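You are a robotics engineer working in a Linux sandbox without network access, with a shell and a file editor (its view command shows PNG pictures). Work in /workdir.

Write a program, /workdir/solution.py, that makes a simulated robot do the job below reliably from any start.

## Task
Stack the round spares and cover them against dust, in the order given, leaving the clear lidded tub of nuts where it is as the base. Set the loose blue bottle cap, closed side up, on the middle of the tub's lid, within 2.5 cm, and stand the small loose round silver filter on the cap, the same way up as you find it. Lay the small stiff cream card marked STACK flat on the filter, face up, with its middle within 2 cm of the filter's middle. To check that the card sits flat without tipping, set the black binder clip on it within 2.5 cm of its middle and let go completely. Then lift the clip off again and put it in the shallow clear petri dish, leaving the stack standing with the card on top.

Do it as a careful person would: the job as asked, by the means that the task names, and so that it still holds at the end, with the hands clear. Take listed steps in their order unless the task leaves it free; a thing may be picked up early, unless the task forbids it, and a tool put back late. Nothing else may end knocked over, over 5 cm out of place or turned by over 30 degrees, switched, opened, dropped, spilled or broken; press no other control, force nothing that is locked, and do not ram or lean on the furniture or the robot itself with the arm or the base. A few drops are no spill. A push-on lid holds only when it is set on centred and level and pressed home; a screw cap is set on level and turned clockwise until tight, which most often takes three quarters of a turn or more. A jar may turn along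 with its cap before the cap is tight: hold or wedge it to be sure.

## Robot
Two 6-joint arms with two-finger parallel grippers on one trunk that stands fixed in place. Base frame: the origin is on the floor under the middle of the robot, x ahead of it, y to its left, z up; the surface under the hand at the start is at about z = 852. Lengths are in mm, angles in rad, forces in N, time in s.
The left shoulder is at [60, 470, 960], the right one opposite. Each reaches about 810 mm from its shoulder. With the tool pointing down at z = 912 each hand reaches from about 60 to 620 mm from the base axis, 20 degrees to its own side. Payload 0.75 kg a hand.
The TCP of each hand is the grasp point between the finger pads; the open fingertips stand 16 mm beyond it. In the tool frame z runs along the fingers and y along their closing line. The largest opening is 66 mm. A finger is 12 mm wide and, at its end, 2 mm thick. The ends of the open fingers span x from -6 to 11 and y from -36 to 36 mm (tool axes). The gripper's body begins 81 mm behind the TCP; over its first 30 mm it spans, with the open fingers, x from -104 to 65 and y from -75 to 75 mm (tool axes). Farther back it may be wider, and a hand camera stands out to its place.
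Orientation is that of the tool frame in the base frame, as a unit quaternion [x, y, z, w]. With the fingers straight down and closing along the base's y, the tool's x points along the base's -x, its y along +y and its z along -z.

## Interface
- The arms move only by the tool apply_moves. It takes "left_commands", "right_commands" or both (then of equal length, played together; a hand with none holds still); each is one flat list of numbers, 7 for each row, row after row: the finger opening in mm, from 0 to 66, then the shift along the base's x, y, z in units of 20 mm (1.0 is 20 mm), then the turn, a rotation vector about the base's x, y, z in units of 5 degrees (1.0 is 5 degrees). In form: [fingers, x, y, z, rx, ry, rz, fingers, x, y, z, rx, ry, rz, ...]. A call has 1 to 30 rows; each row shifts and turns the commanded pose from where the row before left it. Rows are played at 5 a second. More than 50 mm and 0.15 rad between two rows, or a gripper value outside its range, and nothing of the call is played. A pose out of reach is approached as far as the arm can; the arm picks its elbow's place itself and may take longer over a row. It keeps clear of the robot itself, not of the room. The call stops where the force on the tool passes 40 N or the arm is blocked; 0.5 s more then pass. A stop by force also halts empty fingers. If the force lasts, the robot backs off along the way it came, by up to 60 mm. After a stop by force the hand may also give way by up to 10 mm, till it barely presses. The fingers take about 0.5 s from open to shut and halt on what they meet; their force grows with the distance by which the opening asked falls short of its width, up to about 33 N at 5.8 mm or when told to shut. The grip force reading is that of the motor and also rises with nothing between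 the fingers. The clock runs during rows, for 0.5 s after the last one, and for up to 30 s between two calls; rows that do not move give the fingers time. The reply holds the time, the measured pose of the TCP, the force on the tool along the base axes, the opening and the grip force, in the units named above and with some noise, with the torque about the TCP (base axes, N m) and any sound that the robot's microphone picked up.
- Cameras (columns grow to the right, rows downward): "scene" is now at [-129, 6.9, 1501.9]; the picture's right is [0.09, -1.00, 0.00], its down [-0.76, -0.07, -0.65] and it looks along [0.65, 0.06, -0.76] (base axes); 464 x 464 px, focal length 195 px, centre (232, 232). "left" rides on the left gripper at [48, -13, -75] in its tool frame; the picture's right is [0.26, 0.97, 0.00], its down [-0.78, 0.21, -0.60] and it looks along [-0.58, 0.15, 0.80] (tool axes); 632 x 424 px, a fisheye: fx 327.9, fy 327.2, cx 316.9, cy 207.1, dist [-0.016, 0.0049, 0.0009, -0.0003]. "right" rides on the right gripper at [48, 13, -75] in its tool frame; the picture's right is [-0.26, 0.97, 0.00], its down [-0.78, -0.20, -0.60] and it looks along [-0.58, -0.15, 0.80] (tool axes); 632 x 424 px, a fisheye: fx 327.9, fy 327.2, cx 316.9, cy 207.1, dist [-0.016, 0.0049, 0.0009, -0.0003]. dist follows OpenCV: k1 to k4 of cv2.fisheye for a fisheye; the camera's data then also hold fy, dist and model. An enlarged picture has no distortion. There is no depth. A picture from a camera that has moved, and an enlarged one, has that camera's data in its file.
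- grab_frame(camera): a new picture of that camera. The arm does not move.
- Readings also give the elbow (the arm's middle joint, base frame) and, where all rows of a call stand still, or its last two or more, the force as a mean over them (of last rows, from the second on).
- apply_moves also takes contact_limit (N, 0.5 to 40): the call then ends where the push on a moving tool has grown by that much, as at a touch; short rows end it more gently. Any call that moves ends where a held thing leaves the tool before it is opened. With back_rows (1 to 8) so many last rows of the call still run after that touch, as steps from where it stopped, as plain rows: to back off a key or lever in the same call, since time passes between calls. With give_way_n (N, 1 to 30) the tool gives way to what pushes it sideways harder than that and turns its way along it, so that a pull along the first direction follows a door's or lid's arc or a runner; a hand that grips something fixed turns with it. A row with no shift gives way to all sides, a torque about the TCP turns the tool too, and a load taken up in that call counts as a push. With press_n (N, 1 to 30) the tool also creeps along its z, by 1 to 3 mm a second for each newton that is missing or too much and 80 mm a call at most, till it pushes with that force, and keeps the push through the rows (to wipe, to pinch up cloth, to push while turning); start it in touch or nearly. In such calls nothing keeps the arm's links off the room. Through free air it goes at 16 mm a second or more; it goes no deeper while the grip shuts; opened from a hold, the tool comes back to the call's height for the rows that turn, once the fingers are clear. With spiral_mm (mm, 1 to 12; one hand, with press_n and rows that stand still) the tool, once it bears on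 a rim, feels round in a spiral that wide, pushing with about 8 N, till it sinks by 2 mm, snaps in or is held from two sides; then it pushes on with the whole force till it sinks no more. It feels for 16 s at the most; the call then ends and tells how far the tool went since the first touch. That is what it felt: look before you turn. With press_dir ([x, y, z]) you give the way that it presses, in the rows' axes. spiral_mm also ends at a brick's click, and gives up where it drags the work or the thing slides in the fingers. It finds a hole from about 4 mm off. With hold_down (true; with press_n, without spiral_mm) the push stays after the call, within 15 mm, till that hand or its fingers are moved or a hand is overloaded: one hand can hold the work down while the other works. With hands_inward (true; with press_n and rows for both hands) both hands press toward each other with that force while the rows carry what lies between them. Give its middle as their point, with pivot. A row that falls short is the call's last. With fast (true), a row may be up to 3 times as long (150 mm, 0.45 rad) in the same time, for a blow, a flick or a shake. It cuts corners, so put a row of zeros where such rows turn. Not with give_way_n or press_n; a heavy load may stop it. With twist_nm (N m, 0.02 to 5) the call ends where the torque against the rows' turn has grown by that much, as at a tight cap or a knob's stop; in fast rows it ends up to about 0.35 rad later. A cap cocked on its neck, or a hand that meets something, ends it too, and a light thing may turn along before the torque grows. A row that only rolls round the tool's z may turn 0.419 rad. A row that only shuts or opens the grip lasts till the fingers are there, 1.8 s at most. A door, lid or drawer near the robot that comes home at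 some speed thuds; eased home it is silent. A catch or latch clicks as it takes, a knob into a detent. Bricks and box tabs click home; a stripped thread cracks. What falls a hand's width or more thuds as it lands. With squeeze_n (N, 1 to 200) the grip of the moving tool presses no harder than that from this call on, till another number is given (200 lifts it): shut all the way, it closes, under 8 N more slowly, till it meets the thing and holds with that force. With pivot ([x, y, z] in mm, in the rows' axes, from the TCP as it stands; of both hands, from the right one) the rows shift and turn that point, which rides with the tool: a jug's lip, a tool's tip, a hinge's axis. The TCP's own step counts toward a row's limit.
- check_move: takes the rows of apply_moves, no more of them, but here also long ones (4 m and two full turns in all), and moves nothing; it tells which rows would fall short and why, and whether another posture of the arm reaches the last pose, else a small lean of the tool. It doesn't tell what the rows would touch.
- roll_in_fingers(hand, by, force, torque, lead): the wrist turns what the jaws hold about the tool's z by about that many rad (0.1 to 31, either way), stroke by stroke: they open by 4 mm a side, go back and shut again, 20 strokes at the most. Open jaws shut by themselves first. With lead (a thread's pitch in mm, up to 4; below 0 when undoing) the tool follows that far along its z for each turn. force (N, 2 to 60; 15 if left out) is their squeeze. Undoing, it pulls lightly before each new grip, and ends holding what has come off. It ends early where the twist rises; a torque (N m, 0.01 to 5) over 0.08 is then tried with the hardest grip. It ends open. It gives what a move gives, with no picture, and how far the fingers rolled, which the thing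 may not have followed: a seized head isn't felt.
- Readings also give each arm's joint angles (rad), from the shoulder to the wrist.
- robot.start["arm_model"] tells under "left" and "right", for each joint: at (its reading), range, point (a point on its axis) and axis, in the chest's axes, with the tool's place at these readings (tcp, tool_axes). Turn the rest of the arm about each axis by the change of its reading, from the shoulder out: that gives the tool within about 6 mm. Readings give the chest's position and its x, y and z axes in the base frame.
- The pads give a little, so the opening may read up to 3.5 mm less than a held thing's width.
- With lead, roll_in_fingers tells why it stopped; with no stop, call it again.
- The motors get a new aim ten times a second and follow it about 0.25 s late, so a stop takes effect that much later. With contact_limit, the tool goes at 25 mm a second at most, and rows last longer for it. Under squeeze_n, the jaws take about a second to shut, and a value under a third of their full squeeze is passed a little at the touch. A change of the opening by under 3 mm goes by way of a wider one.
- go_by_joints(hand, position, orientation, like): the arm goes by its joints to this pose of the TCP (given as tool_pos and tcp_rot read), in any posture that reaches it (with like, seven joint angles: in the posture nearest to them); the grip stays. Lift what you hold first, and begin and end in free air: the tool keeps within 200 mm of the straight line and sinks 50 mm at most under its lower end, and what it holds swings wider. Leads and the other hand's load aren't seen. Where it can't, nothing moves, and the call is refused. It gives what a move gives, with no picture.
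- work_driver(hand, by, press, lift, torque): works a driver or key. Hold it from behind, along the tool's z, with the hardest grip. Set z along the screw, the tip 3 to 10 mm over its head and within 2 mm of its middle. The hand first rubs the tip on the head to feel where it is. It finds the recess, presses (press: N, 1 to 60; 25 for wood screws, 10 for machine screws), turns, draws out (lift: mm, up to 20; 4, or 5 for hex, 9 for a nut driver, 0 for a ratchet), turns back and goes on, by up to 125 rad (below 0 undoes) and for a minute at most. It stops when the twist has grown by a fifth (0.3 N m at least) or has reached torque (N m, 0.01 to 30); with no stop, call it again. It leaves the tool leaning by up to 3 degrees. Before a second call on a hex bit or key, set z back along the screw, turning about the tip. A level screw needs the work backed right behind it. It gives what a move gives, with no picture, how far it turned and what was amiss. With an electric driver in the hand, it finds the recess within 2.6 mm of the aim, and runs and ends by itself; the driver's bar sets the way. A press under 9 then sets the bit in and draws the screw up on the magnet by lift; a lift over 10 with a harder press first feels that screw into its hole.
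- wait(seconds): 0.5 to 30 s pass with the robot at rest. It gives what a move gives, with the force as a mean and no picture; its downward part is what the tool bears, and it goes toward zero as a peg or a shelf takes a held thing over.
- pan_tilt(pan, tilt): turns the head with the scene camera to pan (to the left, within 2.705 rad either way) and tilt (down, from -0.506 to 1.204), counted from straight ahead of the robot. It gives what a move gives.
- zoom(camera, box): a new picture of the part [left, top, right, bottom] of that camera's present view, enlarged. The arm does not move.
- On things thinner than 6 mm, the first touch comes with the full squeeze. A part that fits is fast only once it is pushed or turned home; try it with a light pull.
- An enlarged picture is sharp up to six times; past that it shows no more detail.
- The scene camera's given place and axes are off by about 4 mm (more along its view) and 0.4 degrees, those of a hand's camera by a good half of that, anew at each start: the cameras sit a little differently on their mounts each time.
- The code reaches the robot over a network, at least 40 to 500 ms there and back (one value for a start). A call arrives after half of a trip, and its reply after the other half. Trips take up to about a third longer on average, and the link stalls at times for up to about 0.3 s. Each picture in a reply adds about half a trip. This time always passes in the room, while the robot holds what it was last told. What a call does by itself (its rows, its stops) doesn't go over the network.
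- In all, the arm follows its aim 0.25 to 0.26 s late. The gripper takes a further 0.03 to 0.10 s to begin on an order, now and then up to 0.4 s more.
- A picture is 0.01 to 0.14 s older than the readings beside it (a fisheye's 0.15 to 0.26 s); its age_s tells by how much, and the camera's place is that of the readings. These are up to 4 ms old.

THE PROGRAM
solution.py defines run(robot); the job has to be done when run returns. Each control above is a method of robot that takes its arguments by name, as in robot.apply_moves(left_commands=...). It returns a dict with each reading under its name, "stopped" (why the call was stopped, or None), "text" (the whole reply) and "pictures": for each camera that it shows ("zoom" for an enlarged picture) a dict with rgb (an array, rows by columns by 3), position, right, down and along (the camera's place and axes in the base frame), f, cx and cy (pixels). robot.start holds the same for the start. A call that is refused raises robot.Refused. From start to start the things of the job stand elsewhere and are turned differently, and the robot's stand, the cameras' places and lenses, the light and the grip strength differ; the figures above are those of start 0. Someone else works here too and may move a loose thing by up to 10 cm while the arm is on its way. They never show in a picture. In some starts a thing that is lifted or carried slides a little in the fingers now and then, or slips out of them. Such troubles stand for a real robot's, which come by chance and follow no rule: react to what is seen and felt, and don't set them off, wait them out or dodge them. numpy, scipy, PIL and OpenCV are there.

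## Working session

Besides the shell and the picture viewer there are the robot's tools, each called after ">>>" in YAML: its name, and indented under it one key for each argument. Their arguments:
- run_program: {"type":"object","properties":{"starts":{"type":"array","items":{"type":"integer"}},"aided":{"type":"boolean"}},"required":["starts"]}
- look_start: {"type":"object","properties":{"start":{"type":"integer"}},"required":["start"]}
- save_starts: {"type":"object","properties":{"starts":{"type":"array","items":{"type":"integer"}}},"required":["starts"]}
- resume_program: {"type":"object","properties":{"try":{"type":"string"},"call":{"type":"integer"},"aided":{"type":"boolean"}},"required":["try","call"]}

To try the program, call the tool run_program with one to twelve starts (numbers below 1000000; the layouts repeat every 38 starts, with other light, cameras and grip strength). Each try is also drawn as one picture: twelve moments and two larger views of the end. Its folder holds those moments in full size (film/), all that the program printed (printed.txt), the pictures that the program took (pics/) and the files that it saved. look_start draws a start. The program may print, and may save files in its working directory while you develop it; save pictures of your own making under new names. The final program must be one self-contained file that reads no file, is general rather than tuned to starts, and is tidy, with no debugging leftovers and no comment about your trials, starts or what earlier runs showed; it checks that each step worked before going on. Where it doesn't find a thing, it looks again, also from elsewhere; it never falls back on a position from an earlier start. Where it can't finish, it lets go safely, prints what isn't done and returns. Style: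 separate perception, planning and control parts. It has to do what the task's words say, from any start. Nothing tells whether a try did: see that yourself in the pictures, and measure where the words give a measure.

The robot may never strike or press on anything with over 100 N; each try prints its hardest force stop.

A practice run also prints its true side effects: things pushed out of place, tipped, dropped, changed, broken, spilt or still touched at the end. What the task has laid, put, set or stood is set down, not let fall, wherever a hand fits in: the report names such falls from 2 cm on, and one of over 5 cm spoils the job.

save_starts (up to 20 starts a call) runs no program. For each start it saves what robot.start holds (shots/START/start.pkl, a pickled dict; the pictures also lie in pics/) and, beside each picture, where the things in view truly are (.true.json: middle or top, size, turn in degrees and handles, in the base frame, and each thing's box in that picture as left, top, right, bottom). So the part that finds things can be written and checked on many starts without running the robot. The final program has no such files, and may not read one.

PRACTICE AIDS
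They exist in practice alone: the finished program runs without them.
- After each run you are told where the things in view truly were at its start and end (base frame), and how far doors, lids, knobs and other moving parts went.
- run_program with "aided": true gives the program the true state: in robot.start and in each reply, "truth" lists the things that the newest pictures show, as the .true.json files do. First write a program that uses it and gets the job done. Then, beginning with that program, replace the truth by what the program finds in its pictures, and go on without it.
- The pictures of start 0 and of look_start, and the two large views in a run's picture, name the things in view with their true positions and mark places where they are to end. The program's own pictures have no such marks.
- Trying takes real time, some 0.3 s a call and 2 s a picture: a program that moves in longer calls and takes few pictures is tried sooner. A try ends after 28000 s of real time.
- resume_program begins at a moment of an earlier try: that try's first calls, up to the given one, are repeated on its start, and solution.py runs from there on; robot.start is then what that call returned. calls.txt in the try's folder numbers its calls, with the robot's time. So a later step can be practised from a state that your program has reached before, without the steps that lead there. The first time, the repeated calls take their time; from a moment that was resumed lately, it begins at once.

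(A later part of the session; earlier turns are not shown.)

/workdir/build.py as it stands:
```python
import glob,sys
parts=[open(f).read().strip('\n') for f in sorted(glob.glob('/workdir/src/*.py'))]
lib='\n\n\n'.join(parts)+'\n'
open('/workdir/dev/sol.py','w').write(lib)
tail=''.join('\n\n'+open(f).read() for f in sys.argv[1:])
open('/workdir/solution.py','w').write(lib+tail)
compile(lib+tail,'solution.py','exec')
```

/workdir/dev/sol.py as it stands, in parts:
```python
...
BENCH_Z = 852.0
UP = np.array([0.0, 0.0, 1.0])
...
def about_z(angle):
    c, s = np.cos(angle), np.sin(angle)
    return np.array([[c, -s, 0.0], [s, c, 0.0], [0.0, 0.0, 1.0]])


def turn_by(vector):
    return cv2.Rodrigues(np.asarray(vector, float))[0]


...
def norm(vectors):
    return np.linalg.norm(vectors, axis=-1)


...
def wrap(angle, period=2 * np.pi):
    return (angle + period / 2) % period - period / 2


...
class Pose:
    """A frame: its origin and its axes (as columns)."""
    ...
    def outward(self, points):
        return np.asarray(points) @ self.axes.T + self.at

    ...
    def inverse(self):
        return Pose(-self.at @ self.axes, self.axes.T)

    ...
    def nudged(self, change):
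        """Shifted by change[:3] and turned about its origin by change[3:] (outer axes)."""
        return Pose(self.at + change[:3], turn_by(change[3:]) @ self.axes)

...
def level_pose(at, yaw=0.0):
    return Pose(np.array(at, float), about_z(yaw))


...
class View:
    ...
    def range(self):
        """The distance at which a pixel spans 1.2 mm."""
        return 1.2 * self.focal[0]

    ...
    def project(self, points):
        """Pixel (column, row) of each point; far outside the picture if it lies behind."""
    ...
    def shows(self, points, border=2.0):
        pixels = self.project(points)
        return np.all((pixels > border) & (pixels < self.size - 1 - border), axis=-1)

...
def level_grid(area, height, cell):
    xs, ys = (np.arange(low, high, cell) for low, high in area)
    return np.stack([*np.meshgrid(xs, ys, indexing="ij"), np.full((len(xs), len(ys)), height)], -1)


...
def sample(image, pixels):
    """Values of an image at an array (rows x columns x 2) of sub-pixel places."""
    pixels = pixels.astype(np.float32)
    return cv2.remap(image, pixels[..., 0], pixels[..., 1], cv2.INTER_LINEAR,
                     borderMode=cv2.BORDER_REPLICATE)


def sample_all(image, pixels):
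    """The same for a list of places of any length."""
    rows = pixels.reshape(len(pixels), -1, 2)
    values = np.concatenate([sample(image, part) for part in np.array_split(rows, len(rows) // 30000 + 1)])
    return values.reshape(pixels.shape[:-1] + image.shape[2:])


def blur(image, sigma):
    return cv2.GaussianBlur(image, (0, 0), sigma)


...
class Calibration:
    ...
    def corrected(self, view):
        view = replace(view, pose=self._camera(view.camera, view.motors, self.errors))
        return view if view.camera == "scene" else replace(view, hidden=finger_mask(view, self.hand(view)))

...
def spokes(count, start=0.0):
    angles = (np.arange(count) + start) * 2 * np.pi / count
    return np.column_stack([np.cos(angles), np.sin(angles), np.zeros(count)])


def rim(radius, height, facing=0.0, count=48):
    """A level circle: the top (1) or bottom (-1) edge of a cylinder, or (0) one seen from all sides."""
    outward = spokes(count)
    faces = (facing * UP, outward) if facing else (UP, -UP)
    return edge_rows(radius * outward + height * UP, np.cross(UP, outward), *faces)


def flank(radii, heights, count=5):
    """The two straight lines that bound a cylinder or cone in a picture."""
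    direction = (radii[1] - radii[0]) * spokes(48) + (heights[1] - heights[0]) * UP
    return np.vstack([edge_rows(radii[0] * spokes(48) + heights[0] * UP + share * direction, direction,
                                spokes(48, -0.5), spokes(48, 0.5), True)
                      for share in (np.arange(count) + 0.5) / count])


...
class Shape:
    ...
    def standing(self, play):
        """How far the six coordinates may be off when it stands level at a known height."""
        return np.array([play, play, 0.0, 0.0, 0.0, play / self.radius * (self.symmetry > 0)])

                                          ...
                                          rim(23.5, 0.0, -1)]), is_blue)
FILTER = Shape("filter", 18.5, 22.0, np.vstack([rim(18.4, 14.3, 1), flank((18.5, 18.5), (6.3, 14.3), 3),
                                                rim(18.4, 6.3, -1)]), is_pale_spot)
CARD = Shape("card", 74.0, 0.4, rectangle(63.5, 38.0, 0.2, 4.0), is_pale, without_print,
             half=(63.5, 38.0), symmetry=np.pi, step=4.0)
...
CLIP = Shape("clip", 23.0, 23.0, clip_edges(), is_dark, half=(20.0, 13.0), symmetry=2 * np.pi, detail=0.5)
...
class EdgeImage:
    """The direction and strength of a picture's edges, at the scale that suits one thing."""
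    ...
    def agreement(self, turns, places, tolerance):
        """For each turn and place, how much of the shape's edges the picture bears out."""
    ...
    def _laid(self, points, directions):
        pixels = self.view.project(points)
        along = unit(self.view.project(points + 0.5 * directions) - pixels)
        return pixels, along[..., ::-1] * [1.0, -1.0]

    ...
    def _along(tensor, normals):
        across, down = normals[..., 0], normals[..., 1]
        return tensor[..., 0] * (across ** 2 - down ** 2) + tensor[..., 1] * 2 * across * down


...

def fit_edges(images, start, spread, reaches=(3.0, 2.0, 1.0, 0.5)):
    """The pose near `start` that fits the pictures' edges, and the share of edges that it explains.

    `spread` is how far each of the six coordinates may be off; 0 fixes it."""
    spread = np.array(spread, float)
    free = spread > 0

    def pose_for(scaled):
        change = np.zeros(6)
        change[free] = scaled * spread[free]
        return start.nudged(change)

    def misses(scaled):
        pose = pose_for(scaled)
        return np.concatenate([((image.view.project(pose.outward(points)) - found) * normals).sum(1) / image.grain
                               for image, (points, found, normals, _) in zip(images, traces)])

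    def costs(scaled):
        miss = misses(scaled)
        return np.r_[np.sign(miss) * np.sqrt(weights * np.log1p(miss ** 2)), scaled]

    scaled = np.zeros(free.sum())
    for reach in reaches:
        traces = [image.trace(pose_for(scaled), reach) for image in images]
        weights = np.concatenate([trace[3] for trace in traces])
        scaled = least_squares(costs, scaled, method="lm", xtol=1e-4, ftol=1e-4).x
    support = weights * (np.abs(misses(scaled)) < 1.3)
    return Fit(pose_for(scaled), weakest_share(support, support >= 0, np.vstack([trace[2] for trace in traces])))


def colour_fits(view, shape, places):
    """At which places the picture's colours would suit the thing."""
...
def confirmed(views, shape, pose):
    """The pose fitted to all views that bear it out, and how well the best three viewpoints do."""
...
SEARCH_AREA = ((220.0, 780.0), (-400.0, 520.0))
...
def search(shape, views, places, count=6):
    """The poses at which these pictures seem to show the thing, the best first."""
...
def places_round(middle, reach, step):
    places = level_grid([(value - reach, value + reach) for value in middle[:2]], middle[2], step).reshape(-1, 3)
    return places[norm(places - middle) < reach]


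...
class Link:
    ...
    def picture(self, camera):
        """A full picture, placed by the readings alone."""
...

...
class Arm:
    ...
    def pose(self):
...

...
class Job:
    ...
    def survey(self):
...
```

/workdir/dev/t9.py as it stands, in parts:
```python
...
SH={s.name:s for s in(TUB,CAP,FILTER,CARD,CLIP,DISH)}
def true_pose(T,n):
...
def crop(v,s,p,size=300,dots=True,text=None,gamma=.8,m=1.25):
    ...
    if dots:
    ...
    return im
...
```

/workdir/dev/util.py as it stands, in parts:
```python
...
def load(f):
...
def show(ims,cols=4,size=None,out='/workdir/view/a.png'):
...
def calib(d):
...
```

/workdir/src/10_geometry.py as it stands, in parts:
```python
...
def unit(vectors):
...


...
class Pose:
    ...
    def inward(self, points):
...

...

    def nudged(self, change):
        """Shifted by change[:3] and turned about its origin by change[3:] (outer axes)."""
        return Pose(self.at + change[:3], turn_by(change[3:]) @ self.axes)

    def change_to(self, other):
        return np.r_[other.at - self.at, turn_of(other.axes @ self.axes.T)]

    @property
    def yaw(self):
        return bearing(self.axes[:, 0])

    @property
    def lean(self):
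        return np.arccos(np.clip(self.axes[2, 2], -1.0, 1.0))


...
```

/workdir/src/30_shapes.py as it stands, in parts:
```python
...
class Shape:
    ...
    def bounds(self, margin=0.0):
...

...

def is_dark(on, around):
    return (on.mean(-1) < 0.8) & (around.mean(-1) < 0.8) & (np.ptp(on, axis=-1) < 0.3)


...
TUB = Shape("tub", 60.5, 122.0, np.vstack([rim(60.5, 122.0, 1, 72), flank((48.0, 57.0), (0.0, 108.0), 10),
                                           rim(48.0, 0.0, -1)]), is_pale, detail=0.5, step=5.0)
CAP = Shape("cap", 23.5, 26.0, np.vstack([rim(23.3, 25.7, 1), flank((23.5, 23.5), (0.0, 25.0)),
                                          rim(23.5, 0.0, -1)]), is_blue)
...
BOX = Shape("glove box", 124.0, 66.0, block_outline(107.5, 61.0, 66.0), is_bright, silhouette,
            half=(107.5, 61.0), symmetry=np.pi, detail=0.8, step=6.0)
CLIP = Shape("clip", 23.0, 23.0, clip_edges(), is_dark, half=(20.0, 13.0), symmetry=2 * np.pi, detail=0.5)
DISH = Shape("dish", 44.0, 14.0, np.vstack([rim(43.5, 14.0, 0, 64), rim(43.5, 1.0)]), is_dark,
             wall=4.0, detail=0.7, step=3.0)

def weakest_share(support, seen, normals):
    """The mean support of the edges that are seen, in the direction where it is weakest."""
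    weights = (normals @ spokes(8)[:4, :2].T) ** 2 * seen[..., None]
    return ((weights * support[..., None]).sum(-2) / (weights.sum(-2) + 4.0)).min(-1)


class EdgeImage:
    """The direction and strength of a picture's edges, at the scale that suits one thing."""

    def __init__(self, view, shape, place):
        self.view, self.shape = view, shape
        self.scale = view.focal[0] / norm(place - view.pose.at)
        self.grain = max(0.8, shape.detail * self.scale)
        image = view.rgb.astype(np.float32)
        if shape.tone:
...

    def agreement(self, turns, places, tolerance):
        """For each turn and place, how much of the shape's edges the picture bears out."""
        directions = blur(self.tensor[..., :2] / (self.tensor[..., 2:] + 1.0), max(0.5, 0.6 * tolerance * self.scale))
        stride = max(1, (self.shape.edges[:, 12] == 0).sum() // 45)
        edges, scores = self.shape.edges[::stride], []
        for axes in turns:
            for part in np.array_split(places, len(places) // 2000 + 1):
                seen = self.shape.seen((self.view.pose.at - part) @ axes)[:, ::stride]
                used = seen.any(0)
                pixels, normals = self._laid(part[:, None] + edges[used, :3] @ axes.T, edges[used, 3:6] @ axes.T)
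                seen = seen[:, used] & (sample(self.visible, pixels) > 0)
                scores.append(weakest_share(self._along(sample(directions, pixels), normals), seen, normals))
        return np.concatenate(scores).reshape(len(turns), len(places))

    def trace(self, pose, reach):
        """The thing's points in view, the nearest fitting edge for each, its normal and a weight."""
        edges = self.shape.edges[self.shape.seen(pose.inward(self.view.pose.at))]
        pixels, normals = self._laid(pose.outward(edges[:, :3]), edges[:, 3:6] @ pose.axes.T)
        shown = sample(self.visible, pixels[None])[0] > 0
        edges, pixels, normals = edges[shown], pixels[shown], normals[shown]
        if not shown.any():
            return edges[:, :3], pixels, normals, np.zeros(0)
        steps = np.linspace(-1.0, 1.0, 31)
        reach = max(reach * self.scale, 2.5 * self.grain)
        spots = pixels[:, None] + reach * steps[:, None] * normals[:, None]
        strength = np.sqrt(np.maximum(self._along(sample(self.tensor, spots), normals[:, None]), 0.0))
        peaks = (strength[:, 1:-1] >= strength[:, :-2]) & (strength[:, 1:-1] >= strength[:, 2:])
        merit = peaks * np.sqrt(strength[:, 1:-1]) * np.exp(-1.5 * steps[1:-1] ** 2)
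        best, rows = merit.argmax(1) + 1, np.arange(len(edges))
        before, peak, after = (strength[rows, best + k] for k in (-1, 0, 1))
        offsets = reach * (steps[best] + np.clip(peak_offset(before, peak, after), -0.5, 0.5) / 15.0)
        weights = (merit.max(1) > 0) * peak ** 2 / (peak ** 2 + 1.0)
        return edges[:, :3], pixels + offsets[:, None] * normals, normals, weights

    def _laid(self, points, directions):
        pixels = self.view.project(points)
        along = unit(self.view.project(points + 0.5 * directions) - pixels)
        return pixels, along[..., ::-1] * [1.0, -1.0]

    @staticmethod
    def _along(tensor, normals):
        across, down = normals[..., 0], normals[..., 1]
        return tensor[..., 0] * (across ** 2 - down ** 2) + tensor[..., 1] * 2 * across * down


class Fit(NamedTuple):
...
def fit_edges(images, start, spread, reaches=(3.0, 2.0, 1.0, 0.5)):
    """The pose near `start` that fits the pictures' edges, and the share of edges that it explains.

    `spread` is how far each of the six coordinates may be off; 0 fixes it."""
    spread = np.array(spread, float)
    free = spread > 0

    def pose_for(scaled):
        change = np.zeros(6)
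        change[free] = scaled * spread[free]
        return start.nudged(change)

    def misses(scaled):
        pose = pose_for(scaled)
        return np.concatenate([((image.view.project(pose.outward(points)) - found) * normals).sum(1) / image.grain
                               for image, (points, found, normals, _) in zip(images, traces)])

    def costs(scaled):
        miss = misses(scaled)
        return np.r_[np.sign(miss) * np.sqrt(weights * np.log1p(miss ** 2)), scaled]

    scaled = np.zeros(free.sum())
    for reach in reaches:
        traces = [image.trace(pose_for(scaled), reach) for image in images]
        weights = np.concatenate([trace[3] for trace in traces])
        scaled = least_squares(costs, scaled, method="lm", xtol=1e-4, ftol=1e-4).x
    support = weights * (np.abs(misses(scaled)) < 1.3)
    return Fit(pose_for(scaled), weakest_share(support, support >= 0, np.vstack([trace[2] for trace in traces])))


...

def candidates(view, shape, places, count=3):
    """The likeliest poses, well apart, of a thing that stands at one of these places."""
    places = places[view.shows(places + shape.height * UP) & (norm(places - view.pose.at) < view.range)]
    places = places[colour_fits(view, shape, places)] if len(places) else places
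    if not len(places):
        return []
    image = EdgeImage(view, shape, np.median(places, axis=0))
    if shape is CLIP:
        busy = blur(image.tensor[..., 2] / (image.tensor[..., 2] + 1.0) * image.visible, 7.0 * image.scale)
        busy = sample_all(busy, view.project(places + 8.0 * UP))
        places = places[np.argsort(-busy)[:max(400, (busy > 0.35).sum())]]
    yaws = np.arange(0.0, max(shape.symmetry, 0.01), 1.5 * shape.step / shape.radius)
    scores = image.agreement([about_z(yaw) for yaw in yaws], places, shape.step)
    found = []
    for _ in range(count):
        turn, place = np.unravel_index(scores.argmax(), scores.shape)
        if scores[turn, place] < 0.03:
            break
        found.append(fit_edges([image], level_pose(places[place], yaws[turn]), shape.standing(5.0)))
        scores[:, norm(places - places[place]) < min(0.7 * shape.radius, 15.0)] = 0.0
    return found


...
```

View /workdir/view/a.png

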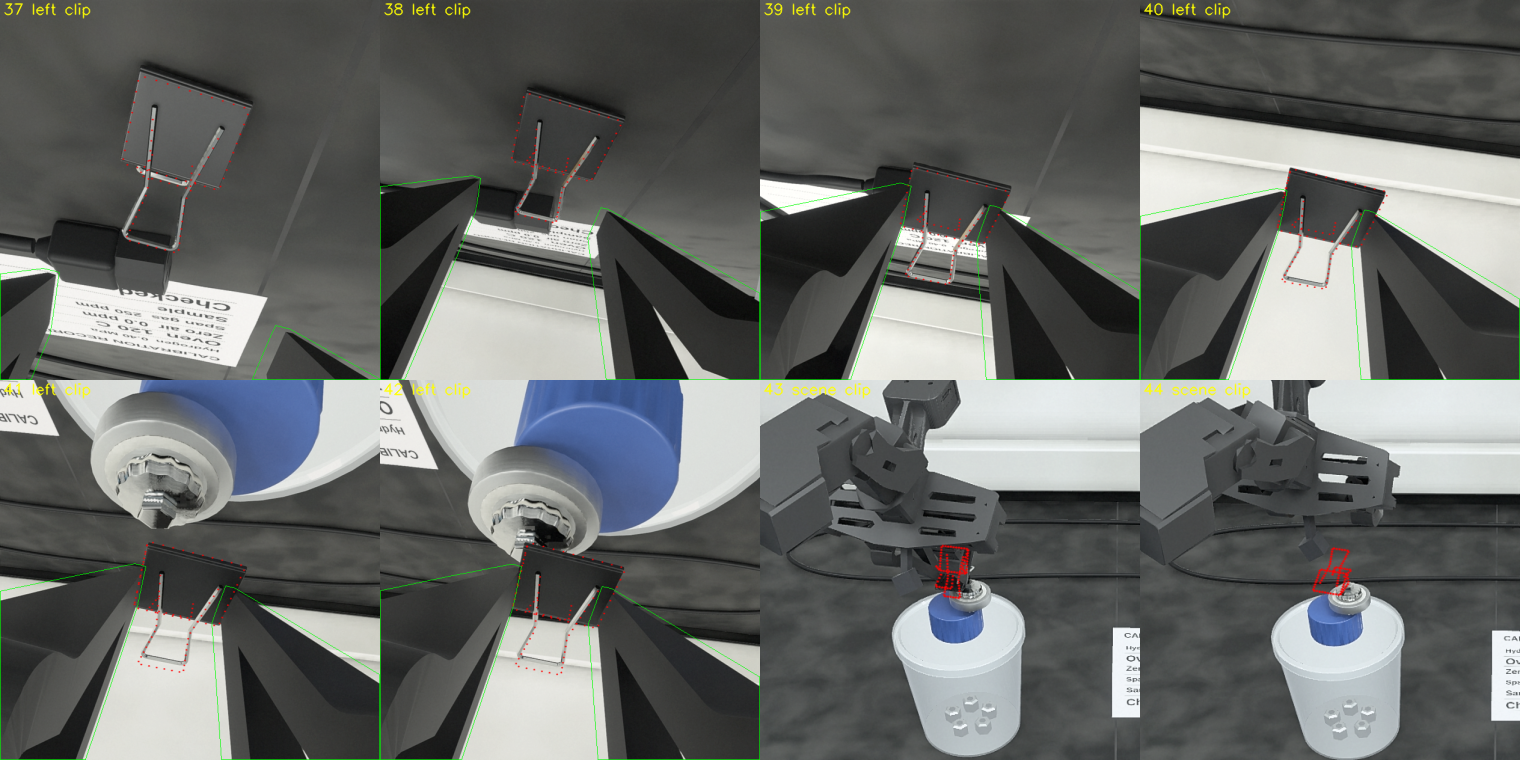

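```bash
cd /workdir/dev; python3 - <<'E'
from t9 import *
L=load('../runs/011_start0/views.pkl')['looks']
ims=[]
for i,s in ((11,FILTER),(13,FILTER),(37,CLIP)):
    ims.append(crop(L[i]['view'],s,L[i]['pose'],500,dots=False,m=.72,gamma=.7))
p=level_pose([579,138,1000])
ims.append(crop(L[41]['view'],FILTER,p,500,dots=False,m=.9))
ims.append(crop(L[38]['view'],CLIP,L[38]['pose'],500,dots=False,m=.6,gamma=.6))
ims.append(crop(L[40]['view'],CLIP,L[40]['pose'],500,dots=False,m=.6,gamma=.6))
show(ims,3)
E
```

```text
(no output)
```

View /workdir/view/a.png

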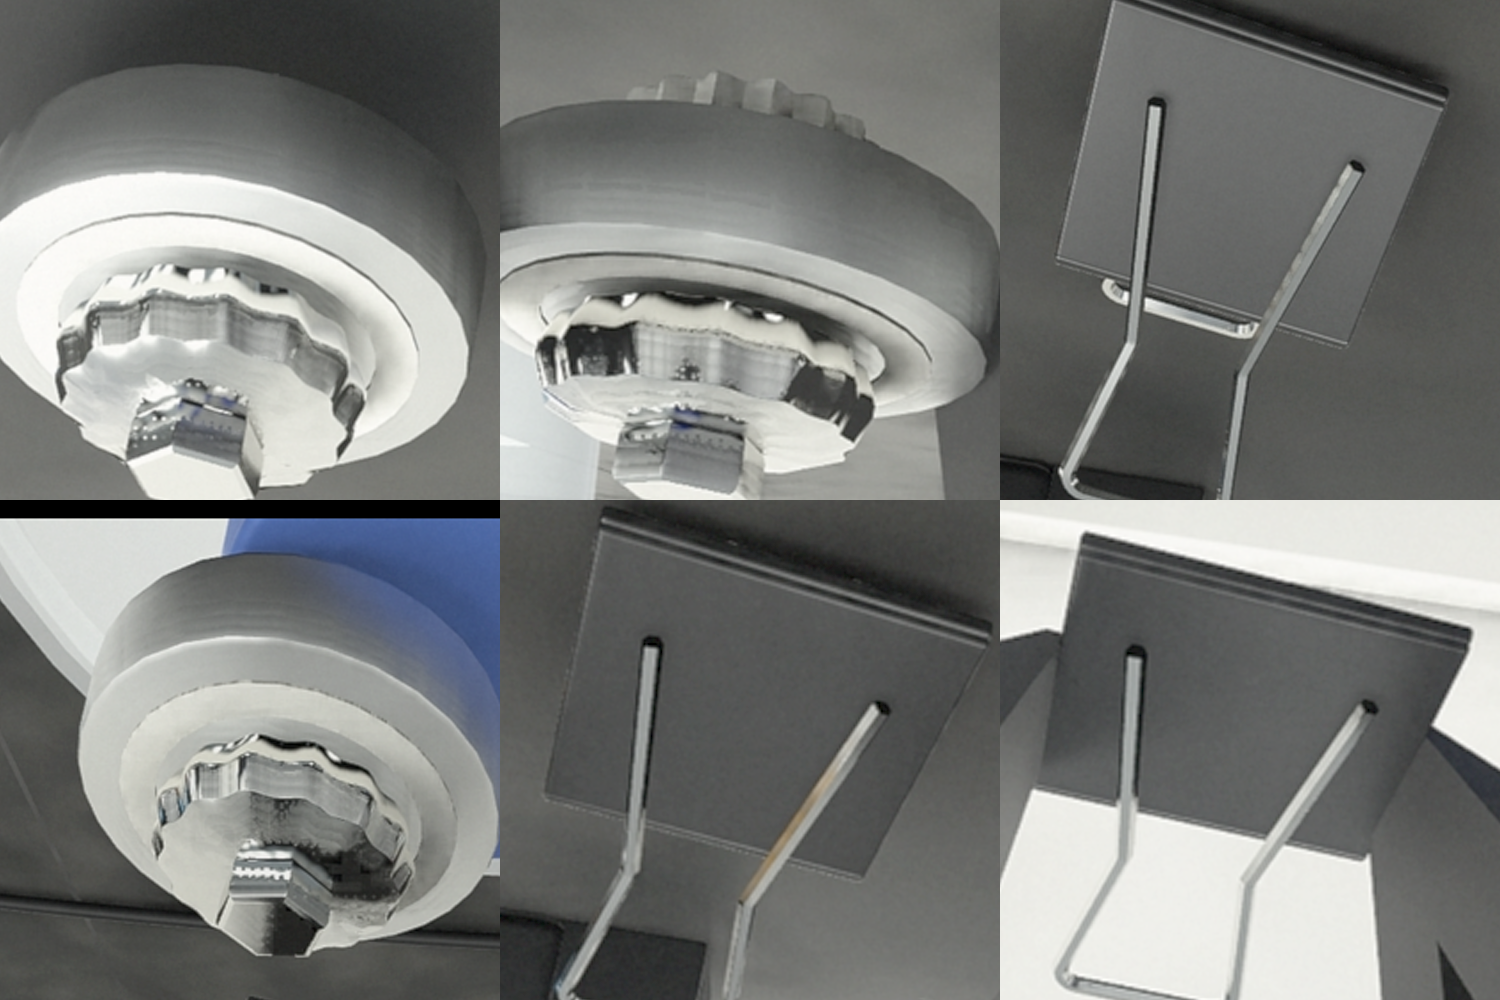

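```bash
cd /workdir/dev; cat > t18.py <<'E'
from t9 import *
L=load('../runs/011_start0/views.pkl')['looks']
d=load('../runs/008_start0/survey.pkl'); print(d.keys(), type(d['near']), [ (k,len(v)) for k,v in d['near'].items()] if isinstance(d['near'],dict) else len(d['near']))
items=[(L[11]['view'],L[12]['pose']),(L[12]['view'],L[12]['pose']),(L[41]['view'],level_pose([579.5,138.5,1000])),(L[42]['view'],level_pose([579.5,138.5,1000])),(L[13]['view'],L[13]['pose'])]
P=[]
for v,p in items:
    im=EdgeImage(v,FILTER,p.at); f=fit_edges([im],p,[3,3,2,0,0,0],(2,1,.5) if len(P) in(0,1,4) else (5,3,2,1,.5)); P.append((v,f.pose,im)); print(f.quality,f.pose.at)
rs=np.arange(3,20,.25); zs=np.arange(0,24,.25); S=np.zeros((len(zs),len(rs)))
for v,p,im in P[:4]:
    dirs=im.tensor[...,:2]/(im.tensor[...,2:]+1)
    for a,z in enumerate(zs):
        for b,r in enumerate(rs):
            e=rim(r,z); px,n=im._laid(p.outward(e[:,:3]),e[:,3:6]); S[a,b]+=im._along(sample(dirs,px[None])[0],n).mean()/4
from scipy.ndimage import maximum_filter
for a,b in sorted(np.argwhere((S==maximum_filter(S,5))&(S>.15)),key=lambda k:-S[tuple(k)])[:10]: print('r',rs[b],'z',zs[a],'%.2f'%S[a,b])
show([crop(v,FILTER,p,380,m=.9) for v,p,_ in P[:4]],4)
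E
python3 t18.py
```

```text
dict_keys(['errors', 'mounts', 'tiles', 'hand', 'near', 'truth']) <class 'list'> 10
0.5385351263910931 [495.17 336.41 851.11]
0.4992980796366287 [495.17 336.53 851.09]
0.6446365653387958 [578.7  139.17 999.6 ]
0.5558286244475567 [578.72 138.93 999.9 ]
0.6093175879419174 [493.62 339.6  892.28]
r 8.0 z 14.0 0.30
r 7.0 z 13.25 0.30
r 18.25 z 14.5 0.29
r 8.5 z 14.75 0.29
r 6.75 z 12.25 0.28
r 7.25 z 10.75 0.28
r 3.0 z 11.0 0.27
r 14.75 z 14.75 0.26
r 9.5 z 14.25 0.26
r 13.5 z 18.75 0.26
```

View /workdir/view/a.png

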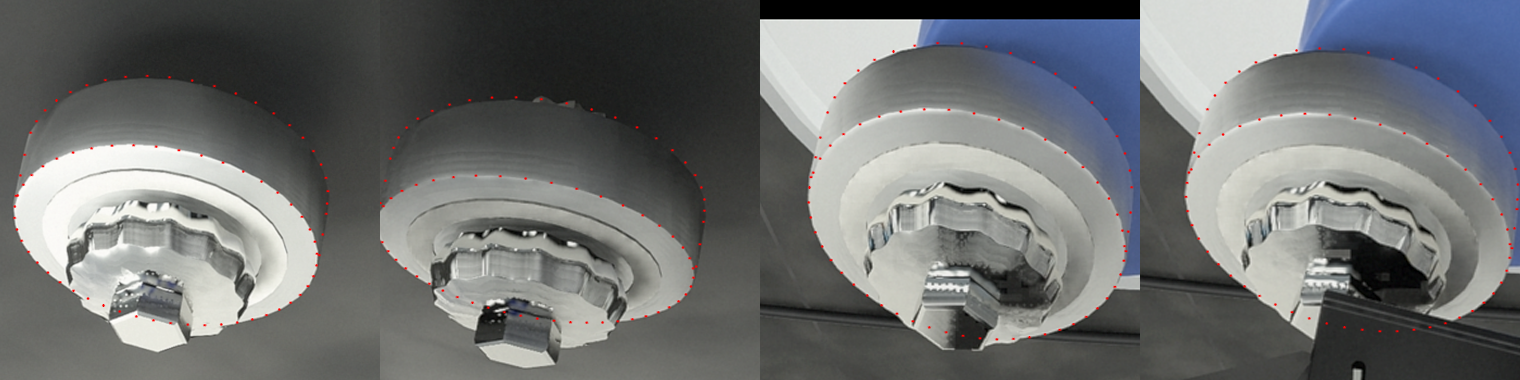

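```bash
cd /workdir && python3 - <<'E'
p='src/30_shapes.py'; s=open(p).read()
s=s.replace('''np.vstack([rim(18.4, 14.3, 1), flank((18.5, 18.5), (6.3, 14.3), 3),
                                                rim(18.4, 6.3, -1)])''','''np.vstack([rim(18.3, 14.4, 1), flank((18.5, 18.5), (6.8, 14.3), 3),
                                                rim(18.4, 6.8, -1), rim(14.7, 14.6, 0, 24)])''')
s=s.replace('''def fit_edges(images, start, spread, reaches=(3.0, 2.0, 1.0, 0.5)):''','''def fit_edges(images, start, spread, reaches=(3.0, 2.0, 1.0, 0.5), pivot=None):''')
s=s.replace('''    `spread` is how far each of the six coordinates may be off; 0 fixes it."""
    spread = np.array(spread, float)
    free = spread > 0
''','''    `spread` is how far it may be shifted along and turned about the axes of `pivot`; 0 fixes it."""
    spread = np.array(spread, float)
    free = spread > 0
    pivot = pivot or Pose(start.at)
    relative = pivot.inverse() @ start
''')
s=s.replace("        return start.nudged(change)\n","        return pivot @ Pose(change[:3], turn_by(change[3:])) @ relative\n")
open(p,'w').write(s)
E
python3 build.py; cd dev; cat > t19.py <<'E'
from t9 import *
import sol
s=CLIP
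for run in sorted(glob.glob('../runs/009_start*')):
    d=load(run+'/survey.pkl'); cal=calib(d); tp=true_pose(d['truth'],'clip')
    V=[cal.corrected(v) for v in d['tiles']+d['views']]
    off=confirmed(V,CARD,true_pose(d['truth'],'card')); 
    c=search(CARD,V[:9],places_round(true_pose(d['truth'],'card').at,14,4))[0].pose.at-true_pose(d['truth'],'card').at
    F=[confirmed(V,s,level_pose(tp.at+c+[dx,dy,0],tp.yaw)) for dx in(-3,0,3) for dy in(-2,2)]; f=max(F,key=lambda f:f.quality)
    pickle.dump((f.pose.at,f.pose.yaw),open(run+'/clip.pkl','wb'))
    out=[]
    for k,v in enumerate(V):
        if v.shows(f.pose.at+23*UP,12) and norm(f.pose.at-v.pose.at)<v.range:
            im=EdgeImage(v,s,f.pose.at); out.append('%s%d:%.2f/%.2f/%d'%(v.camera[0],k,im.agreement([f.pose.axes],f.pose.at[None],2.5)[0,0],fit_edges([im],f.pose,s.standing(1.),(1.5,.5)).quality,colour_fits(v,s,f.pose.at[None])[0]))
    print(run[-7:],'%.2f'%f.quality,(f.pose.at-tp.at-c)[:2],*out)
E
python3 t19.py
```

```text
_start1 0.37 [-0.37 -1.27] s2:0.14/0.49/1 s3:0.13/0.42/1 s7:0.15/0.43/1 s8:0.15/0.42/1 l13:0.07/0.38/1 r16:-0.19/0.23/1 r17:0.16/0.29/1 r18:-0.02/0.25/1 r19:-0.05/0.14/1
start10 0.45 [0.34 0.89] s2:0.22/0.55/1 s3:0.20/0.50/1 s7:0.15/0.43/1 l13:0.09/0.31/1 l14:0.10/0.35/1 r16:0.17/0.38/1 r17:0.21/0.29/1 r18:0.19/0.40/1
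_start2 0.55 [-0.4   0.99] s2:0.26/0.67/1 s3:0.24/0.65/1 s7:0.23/0.67/1 l13:0.04/0.14/0 l14:-0.01/0.15/0 r16:0.14/0.41/1 r17:0.23/0.52/1 r18:0.04/0.47/1 r19:0.18/0.46/1
start21 0.45 [-0.69 -0.1 ] s8:0.18/0.30/0
start25 0.35 [-0.65  0.17] s7:0.11/0.43/0 s8:0.13/0.49/0 r18:0.00/0.37/0 r19:0.13/0.33/1
start27 0.40 [-0.06 -1.11] s2:0.09/0.49/1 s3:0.12/0.52/1 s7:0.08/0.42/1 l13:0.13/0.38/1 l14:0.06/0.29/1 r17:0.04/0.32/1 r18:0.08/0.39/1 r19:0.15/0.35/1
start35 0.58 [-0.08 -1.1 ] s3:0.33/0.65/1 s7:0.20/0.59/1 s8:0.20/0.59/1 l13:-0.02/0.25/1 r16:0.22/0.55/1 r17:0.29/0.52/1 r18:0.20/0.52/1 r19:0.13/0.39/1
_start4 0.36 [ 0.04 -0.49] s2:0.20/0.48/1 s7:0.17/0.42/1 l14:-0.05/0.25/1 r20:0.01/0.35/1
start53 0.44 [-1.65  1.18] s2:0.20/0.43/1 s3:0.17/0.40/1 s7:0.17/0.37/1 s8:0.18/0.38/1 l13:0.11/0.34/1 r17:0.06/0.07/1 r18:0.07/0.47/1 r19:0.11/0.43/1
_start6 0.35 [-0.54 -0.07] s3:0.18/0.55/1 s7:0.19/0.57/1 s8:0.18/0.56/1 r17:0.00/0.00/1 r18:0.10/0.31/1 r19:0.03/0.27/1
_start7 0.39 [0.48 0.6 ] s8:-0.03/0.27/0 r19:0.16/0.52/1 r20:0.05/0.40/1
_start9 0.39 [ 1.54 -1.27] s2:0.09/0.40/1 s3:0.12/0.47/1 s7:0.11/0.38/1 s8:0.03/0.41/1 l13:0.20/0.37/1 l14:0.20/0.40/1 r16:-0.10/0.19/1 r17:0.02/0.27/1 r18:0.03/0.25/1 r19:0.04/0.29/1
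```

```bash
cd /workdir/dev; cat > t20.py <<'E'
from t9 import *
import sol
def cands(view,shape,places,step,tol,mix,count=4,stride=1):
    places = places[view.shows(places + shape.height * UP) & (norm(places - view.pose.at) < view.range)]
    places = places[colour_fits(view, shape, places)] if len(places) else places
    if not len(places): return []
    image = EdgeImage(view, shape, np.median(places, axis=0))
    busy = blur(image.tensor[..., 2] / (image.tensor[..., 2] + 1.0) * image.visible, 7.0 * image.scale)
    busy = sample_all(busy, view.project(places + 8.0 * UP)); places=places[busy>BUSY]
    if not len(places): return []
    N[0]+=len(places)
    yaws=np.arange(0,2*np.pi,1.5*step/shape.radius)
    directions = blur(image.tensor[..., :2] / (image.tensor[..., 2:] + 1.0), max(0.5, tol * image.scale))
    # shared pixel offsets per block of places
    sc=np.full((len(yaws),len(places)),-1.)
    key=(places[:,:2]//25).astype(int); 
    for k in np.unique(key,axis=0):
        idx=np.flatnonzero((key==k).all(1)); mid=places[idx].mean(0); base=view.project(places[idx]+8*UP)-view.project(mid+8*UP)
        for a,y in enumerate(yaws):
            R=about_z(y); e=shape.edges[shape.seen((view.pose.at-mid)@R)]
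            px,n=image._laid(mid+e[:,:3]@R.T,e[:,3:6]@R.T); P=px[None]+base[:,None]
            seen=sample(image.visible,P)>0; sup=image._along(sample(directions,P),n)
            w=(n@spokes(8)[:4,:2].T)**2
            sh=((sup*seen)@w)/(seen@w+4)
            sc[a,idx]=mix*sh.min(1)+(1-mix)*sh.mean(1)
    found=[]
    for _ in range(count):
        t,p=np.unravel_index(sc.argmax(),sc.shape)
        if sc[t,p]<.05: break
        f=fit_edges([image],level_pose(places[p],yaws[t]),shape.standing(3.),(2,1,.5)); found.append((f.quality,sc[t,p],f.pose,view))
        sc[np.ix_(np.abs(wrap(yaws-yaws[t]))<.6,norm(places-places[p])<12)]=0
    return found
s=replace(CLIP,colours=lambda on,ar:(on.mean(-1)<.9)&(np.ptp(on,axis=-1)<.3))
step,tol,mix,BUSY=map(float,sys.argv[1:5]); N=[0]
for run in sorted(glob.glob('../runs/009_start*')):
    d=load(run+'/survey.pkl'); cal=calib(d); at,yaw=pickle.load(open(run+'/clip.pkl','rb'))
    V=[cal.corrected(v) for v in d['tiles']]; G=level_grid(SEARCH_AREA,852,step).reshape(-1,3); t0=time.time(); N[0]=0
    own=np.argmin([np.abs(v.project(G+8*UP)-v.size/2).max(-1) for v in V],0); F=[]
    for k,v in enumerate(V): F+=cands(v,s,G[own==k],step,tol,mix)
    F.sort(key=lambda f:-f[0]-f[1]); ok=[norm(f[2].at-at)<5 and abs(wrap(f[2].yaw-yaw))<.3 for f in F]
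    print(run[-7:],'%.1fs'%(time.time()-t0),N,'true',['%.2f/%.2f'%f[:2] for f,o in zip(F,ok) if o][:1],'false',['%.2f/%.2f@%d'%(f[0],f[1],norm(f[2].at-at)) for f,o in zip(F,ok) if not o][:3])
E
python3 t20.py 1.5 0.5 0.5 0.25 > /tmp/a.txt & python3 t20.py 2 0.7 0.5 0.3 > /tmp/b.txt; wait; cat /tmp/a.txt /tmp/b.txt
```

```text
_start1 8.7s [42414] true ['0.47/0.40'] false ['0.27/0.38@619', '0.36/0.25@216', '0.30/0.31@219']
start10 8.2s [38234] true ['0.53/0.41'] false ['0.52/0.26@194', '0.29/0.35@675', '0.36/0.24@178']
_start2 8.7s [43635] true ['0.68/0.50'] false ['0.26/0.35@638', '0.30/0.31@236', '0.23/0.28@210']
start21 7.7s [39097] true [] false ['0.32/0.30@201', '0.24/0.37@777', '0.28/0.24@217']
start25 8.6s [45273] true ['0.45/0.38'] false ['0.36/0.30@9', '0.20/0.38@716', '0.28/0.31@197']
start27 8.9s [44795] true ['0.50/0.28'] false ['0.34/0.32@208', '0.25/0.38@608', '0.33/0.22@267']
start35 9.3s [44047] true ['0.67/0.59'] false ['0.30/0.38@469', '0.29/0.36@394', '0.26/0.35@658']
_start4 11.6s [52411] true ['0.45/0.36'] false ['0.34/0.33@224', '0.30/0.29@226', '0.26/0.29@236']
start53 8.7s [39163] true ['0.39/0.37'] false ['0.27/0.29@212', '0.32/0.21@312', '0.30/0.22@312']
_start6 11.0s [48193] true ['0.54/0.39'] false ['0.29/0.39@649', '0.39/0.28@225', '0.31/0.33@222']
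_start7 9.8s [42056] true [] false ['0.29/0.32@210', '0.22/0.33@707', '0.24/0.28@721']
_start9 9.9s [46189] true ['0.47/0.36'] false ['0.35/0.33@307', '0.23/0.36@694', '0.28/0.27@229']
_start1 4.2s [20142] true ['0.47/0.38'] false ['0.25/0.37@619', '0.30/0.28@219', '0.25/0.28@682']
start10 4.1s [17669] true ['0.46/0.36'] false ['0.40/0.22@199', '0.35/0.24@178', '0.29/0.26@220']
_start2 4.2s [20905] true ['0.65/0.48'] false ['0.35/0.30@232', '0.25/0.31@637', '0.23/0.27@645']
start21 3.9s [18170] true ['0.27/0.24'] false ['0.38/0.29@201', '0.24/0.36@777', '0.25/0.25@770']
start25 4.3s [21336] true ['0.48/0.33'] false ['0.35/0.28@9', '0.22/0.37@716', '0.27/0.32@14']
start27 4.0s [20997] true ['0.47/0.30'] false ['0.32/0.29@207', '0.23/0.35@608', '0.34/0.21@267']
start35 4.4s [20010] true ['0.67/0.54'] false ['0.30/0.37@468', '0.26/0.36@644', '0.26/0.35@392']
_start4 4.8s [24769] true ['0.45/0.34'] false ['0.35/0.32@223', '0.27/0.28@226', '0.24/0.29@237']
start53 3.6s [18236] true ['0.41/0.36'] false ['0.27/0.26@154', '0.29/0.22@300', '0.21/0.28@210']
_start6 4.4s [23069] true ['0.58/0.39'] false ['0.29/0.37@649', '0.34/0.30@711', '0.33/0.27@227']
_start7 4.3s [19565] true [] false ['0.26/0.29@210', '0.22/0.33@707', '0.22/0.29@721']
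_start9 4.5s [21996] true ['0.46/0.34'] false ['0.29/0.31@310', '0.23/0.35@694', '0.30/0.23@20']
```

```bash
cd /workdir && python3 - <<'E'
p='src/30_shapes.py'; s=open(p).read()
old=s[s.index('def weakest_share'):s.index('class EdgeImage')]
s=s.replace(old,'''def shares(support, seen, normals):
    """The mean support of the edges that are seen, for each of four directions in the picture."""
    weights = (normals @ spokes(8)[:4, :2].T) ** 2
    return (support * seen) @ weights / (seen @ weights + 4.0)


''')
old=s[s.index('    def agreement('):s.index('    def trace(')]
s=s.replace(old,'''    def busyness(self, places):
        """How much detail there is round each place."""
        detail = blur(self.tensor[..., 2] / (self.tensor[..., 2] + 1.0) * self.visible, 7.0 * self.scale)
        return sample_all(detail, self.view.project(places + self.shape.height / 3 * UP))

    def agreement(self, yaws, places):
        """For each yaw and place, how much of the shape's edges the picture bears out."""
        view, shape = self.view, self.shape
        directions = blur(self.tensor[..., :2] / (self.tensor[..., 2:] + 1.0), max(0.5, 0.4 * shape.step * self.scale))
        block = max(view.focal[0] / self.scale / 30.0, 5.0 * shape.step)
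        blocks = np.unique(places // block, axis=0, return_inverse=True)[1].ravel()
        scores = np.zeros((len(yaws), len(places)))
        for members in (blocks == number for number in range(blocks.max() + 1)):
            middle, rise = places[members].mean(0), shape.height / 2 * UP
            shifts = view.project(places[members] + rise) - view.project(middle + rise)
            for row, yaw in enumerate(yaws):
                _, pixels, normals = self._laid(level_pose(middle, yaw))
                pixels = pixels + shifts[:, None]
                share = shares(self._along(sample(directions, pixels), normals), sample(self.visible, pixels), normals)
                scores[row, members] = (share.min(1) + share.mean(1)) / 2
        return scores

''')
old=s[s.index('        edges = self.shape.edges[self.shape.seen(pose.inward'):s.index('        steps = np.linspace(-1.0, 1.0, 31)')]
s=s.replace(old,'''        points, pixels, normals = self._laid(pose)
        shown = sample(self.visible, pixels[None])[0] > 0
        points, pixels, normals = points[shown], pixels[shown], normals[shown]
        if not shown.any():
            return points, pixels, normals, np.zeros(0)
''')
s=s.replace("np.arange(len(edges))","np.arange(len(points))").replace("return edges[:, :3], pixels + offsets","return points, pixels + offsets")
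old=s[s.index('    def _laid('):s.index('    @staticmethod\n    def _along')]
s=s.replace(old,'''    def _laid(self, pose):
        """The points of the edges that face the camera, their pixels, and the edges' normals there."""
        edges = self.shape.edges[self.shape.seen(pose.inward(self.view.pose.at))]
        pixels = self.view.project(pose.outward(edges[:, :3]))
        along = unit(self.view.project(pose.outward(edges[:, :3] + 0.5 * edges[:, 3:6])) - pixels)
        return edges[:, :3], pixels, along[:, ::-1] * [1.0, -1.0]

''')
s=s.replace('''    return Fit(pose_for(scaled), weakest_share(support, support >= 0, np.vstack([trace[2] for trace in traces])))''','''    return Fit(pose_for(scaled), shares(support, support >= 0, np.vstack([trace[2] for trace in traces])).min())''')
s=s[:s.index('def candidates(')].rstrip()+'\n'
s=s.replace('''def is_dark(on, around):
    return (on.mean(-1) < 0.8) & (around.mean(-1) < 0.8) & (np.ptp(on, axis=-1) < 0.3)''','''def is_dark(on, _):
    return (on.mean(-1) < 0.9) & (np.ptp(on, axis=-1) < 0.3)


def is_on_dark(on, around):
    return is_dark(on, None) & (around.mean(-1) < 0.8)''')
s=s.replace('rim(43.5, 1.0)]), is_dark,','rim(43.5, 1.0)]), is_on_dark,').replace('symmetry=2 * np.pi, detail=0.5)','symmetry=2 * np.pi, detail=0.5, step=1.8)')
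open(p,'w').write(s)
p='src/10_geometry.py'; s=open(p).read()
s=s.replace('''    @property
    def range(self):
        """The distance at which a pixel spans 1.2 mm."""
        return 1.2 * self.focal[0]

''','')
open(p,'w').write(s)
E
cat > src/40_eyes.py <<'E'
# ======================================================================================
# Perception: looking for the things and measuring them
# ======================================================================================

SEARCH_AREA = ((220.0, 780.0), (-400.0, 520.0))
TILE_MIDDLES = np.array([(x, y, BENCH_Z) for x, ys in ((360, (420, 220, 20, -180, -380)), (610, (420, 180, -60, -300)))
                         for y in ys])
CONVINCING = {TUB: 0.33, CAP: 0.4, FILTER: 0.36, CARD: 0.35, BOX: 0.25, CLIP: 0.36, DISH: 0.22}


def candidates(view, shape, places, count=4):
    """The likeliest poses, well apart, of a thing that stands at one of these places."""
    places = places[colour_fits(view, shape, places)] if len(places) else places
    if not len(places):
        return []
    image = EdgeImage(view, shape, np.median(places, axis=0))
    if shape is CLIP:
        busyness = image.busyness(places)
        places = places[busyness >= min(0.28, busyness.max())]
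    yaws = np.arange(0.0, max(shape.symmetry, 0.01), 1.5 * shape.step / shape.radius)
    scores = image.agreement(yaws, places)
    found = []
    for _ in range(count):
        turn, place = np.unravel_index(scores.argmax(), scores.shape)
        if scores[turn, place] < 0.05:
            break
        fit = fit_edges([image], level_pose(places[place], yaws[turn]), shape.standing(1.5 * shape.step),
                        (shape.step, 0.5 * shape.step, 0.5))
        found.append(Fit(fit.pose, 0.6 * fit.quality + 0.4 * scores[turn, place]))
        scores[np.ix_(np.abs(wrap(yaws - yaws[turn])) < 0.6, norm(places - places[place]) < 12.0)] = 0.0
    return found


def search(shape, views, places):
    """The poses at which the thing seems to stand, each place judged in the picture that holds it best."""
    middles = places + shape.height / 2 * UP
    best = np.argmin([np.abs(view.project(middles) - view.size / 2).max(-1) for view in views], axis=0)
    return [fit for number, view in enumerate(views)
            for fit in candidates(view, shape, places[(best == number) & view.shows(middles)])]


def is_same(shape, pose, other):
    return norm(pose.at - other.at) < 8.0 and abs(wrap(pose.yaw - other.yaw, shape.symmetry or 0.1)) < 0.3


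class Eyes:
    """Takes the pictures and measures things in them."""

    def __init__(self, link):
        self.link = link

    def tile(self, camera, middle, reach=110.0):
        return self.link.close_up(camera, middle + reach * spokes(8))

    def close_up(self, camera, shape, pose):
        return self.link.close_up(camera, pose.outward(shape.bounds(10.0)))

    def measure(self, camera, shape, pose, spread, pivot=None):
        """The thing's pose in a new picture, given that it is within about `spread` of this one."""
        image = EdgeImage(self.close_up(camera, shape, pose), shape, pose.at)
        fits = [fit_edges([image], pose, spread, reaches, pivot)
                for reaches in ((1.0, 0.5), (2.5, 1.5, 0.5), (6.0, 4.0, 2.0, 1.0, 0.5))]
        return max(fits, key=lambda fit: fit.quality - 0.02 * norm(fit.pose.at - pose.at))
E
python3 build.py; cd dev; cat > t21.py <<'E'
from t9 import *
for n in sys.argv[1].split(','):
  s=SH[n]; out=[]; t0=time.time()
  for run in sorted(glob.glob('../runs/009_start*')):
    d=load(run+'/survey.pkl'); cal=calib(d); tp=true_pose(d['truth'],n)
    G=level_grid(SEARCH_AREA,tp.at[2],s.step).reshape(-1,3)
    F=sorted(search(s,[cal.corrected(v) for v in d['tiles']],G),key=lambda f:-f.quality)
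    ok=[norm(f.pose.at-tp.at)<12 and abs(wrap(f.pose.yaw-tp.yaw,s.symmetry or .1))<.3 for f in F]
    out.append('%s:%.2f/%.2f'%(run.split('start')[1],max([f.quality for f,o in zip(F,ok) if o],default=0),max([f.quality for f,o in zip(F,ok) if not o],default=0)))
  print(n,'%.1fs'%((time.time()-t0)/12),*out)
E
python3 t21.py clip,cap,filter > /tmp/a.txt & python3 t21.py tub,dish,card; wait; cat /tmp/a.txt
```

```text
tub 0.5s 1:0.63/0.31 10:0.60/0.19 2:0.65/0.16 21:0.66/0.27 25:0.66/0.18 27:0.59/0.25 35:0.67/0.19 4:0.68/0.21 53:0.61/0.25 6:0.66/0.31 7:0.65/0.28 9:0.67/0.22
dish 0.9s 1:0.45/0.19 10:0.49/0.19 2:0.45/0.23 21:0.46/0.23 25:0.52/0.23 27:0.54/0.24 35:0.53/0.20 4:0.47/0.25 53:0.44/0.23 6:0.47/0.29 7:0.38/0.17 9:0.53/0.26
card 2.3s 1:0.63/0.44 10:0.63/0.43 2:0.68/0.40 21:0.67/0.45 25:0.68/0.43 27:0.68/0.46 35:0.70/0.48 4:0.57/0.42 53:0.69/0.43 6:0.68/0.59 7:0.67/0.60 9:0.64/0.42
clip 5.9s 1:0.42/0.30 10:0.47/0.41 2:0.59/0.29 21:0.00/0.33 25:0.41/0.30 27:0.41/0.29 35:0.61/0.33 4:0.41/0.33 53:0.38/0.29 6:0.48/0.32 7:0.00/0.28 9:0.41/0.29
cap 0.4s 1:0.82/0.29 10:0.79/0.28 2:0.82/0.28 21:0.81/0.27 25:0.40/0.17 27:0.85/0.30 35:0.80/0.30 4:0.86/0.29 53:0.79/0.26 6:0.84/0.29 7:0.77/0.25 9:0.83/0.29
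filter 0.7s 1:0.74/0.29 10:0.79/0.29 2:0.74/0.29 21:0.74/0.27 25:0.80/0.24 27:0.76/0.29 35:0.77/0.30 4:0.77/0.25 53:0.75/0.24 6:0.81/0.27 7:0.79/0.27 9:0.80/0.24
```

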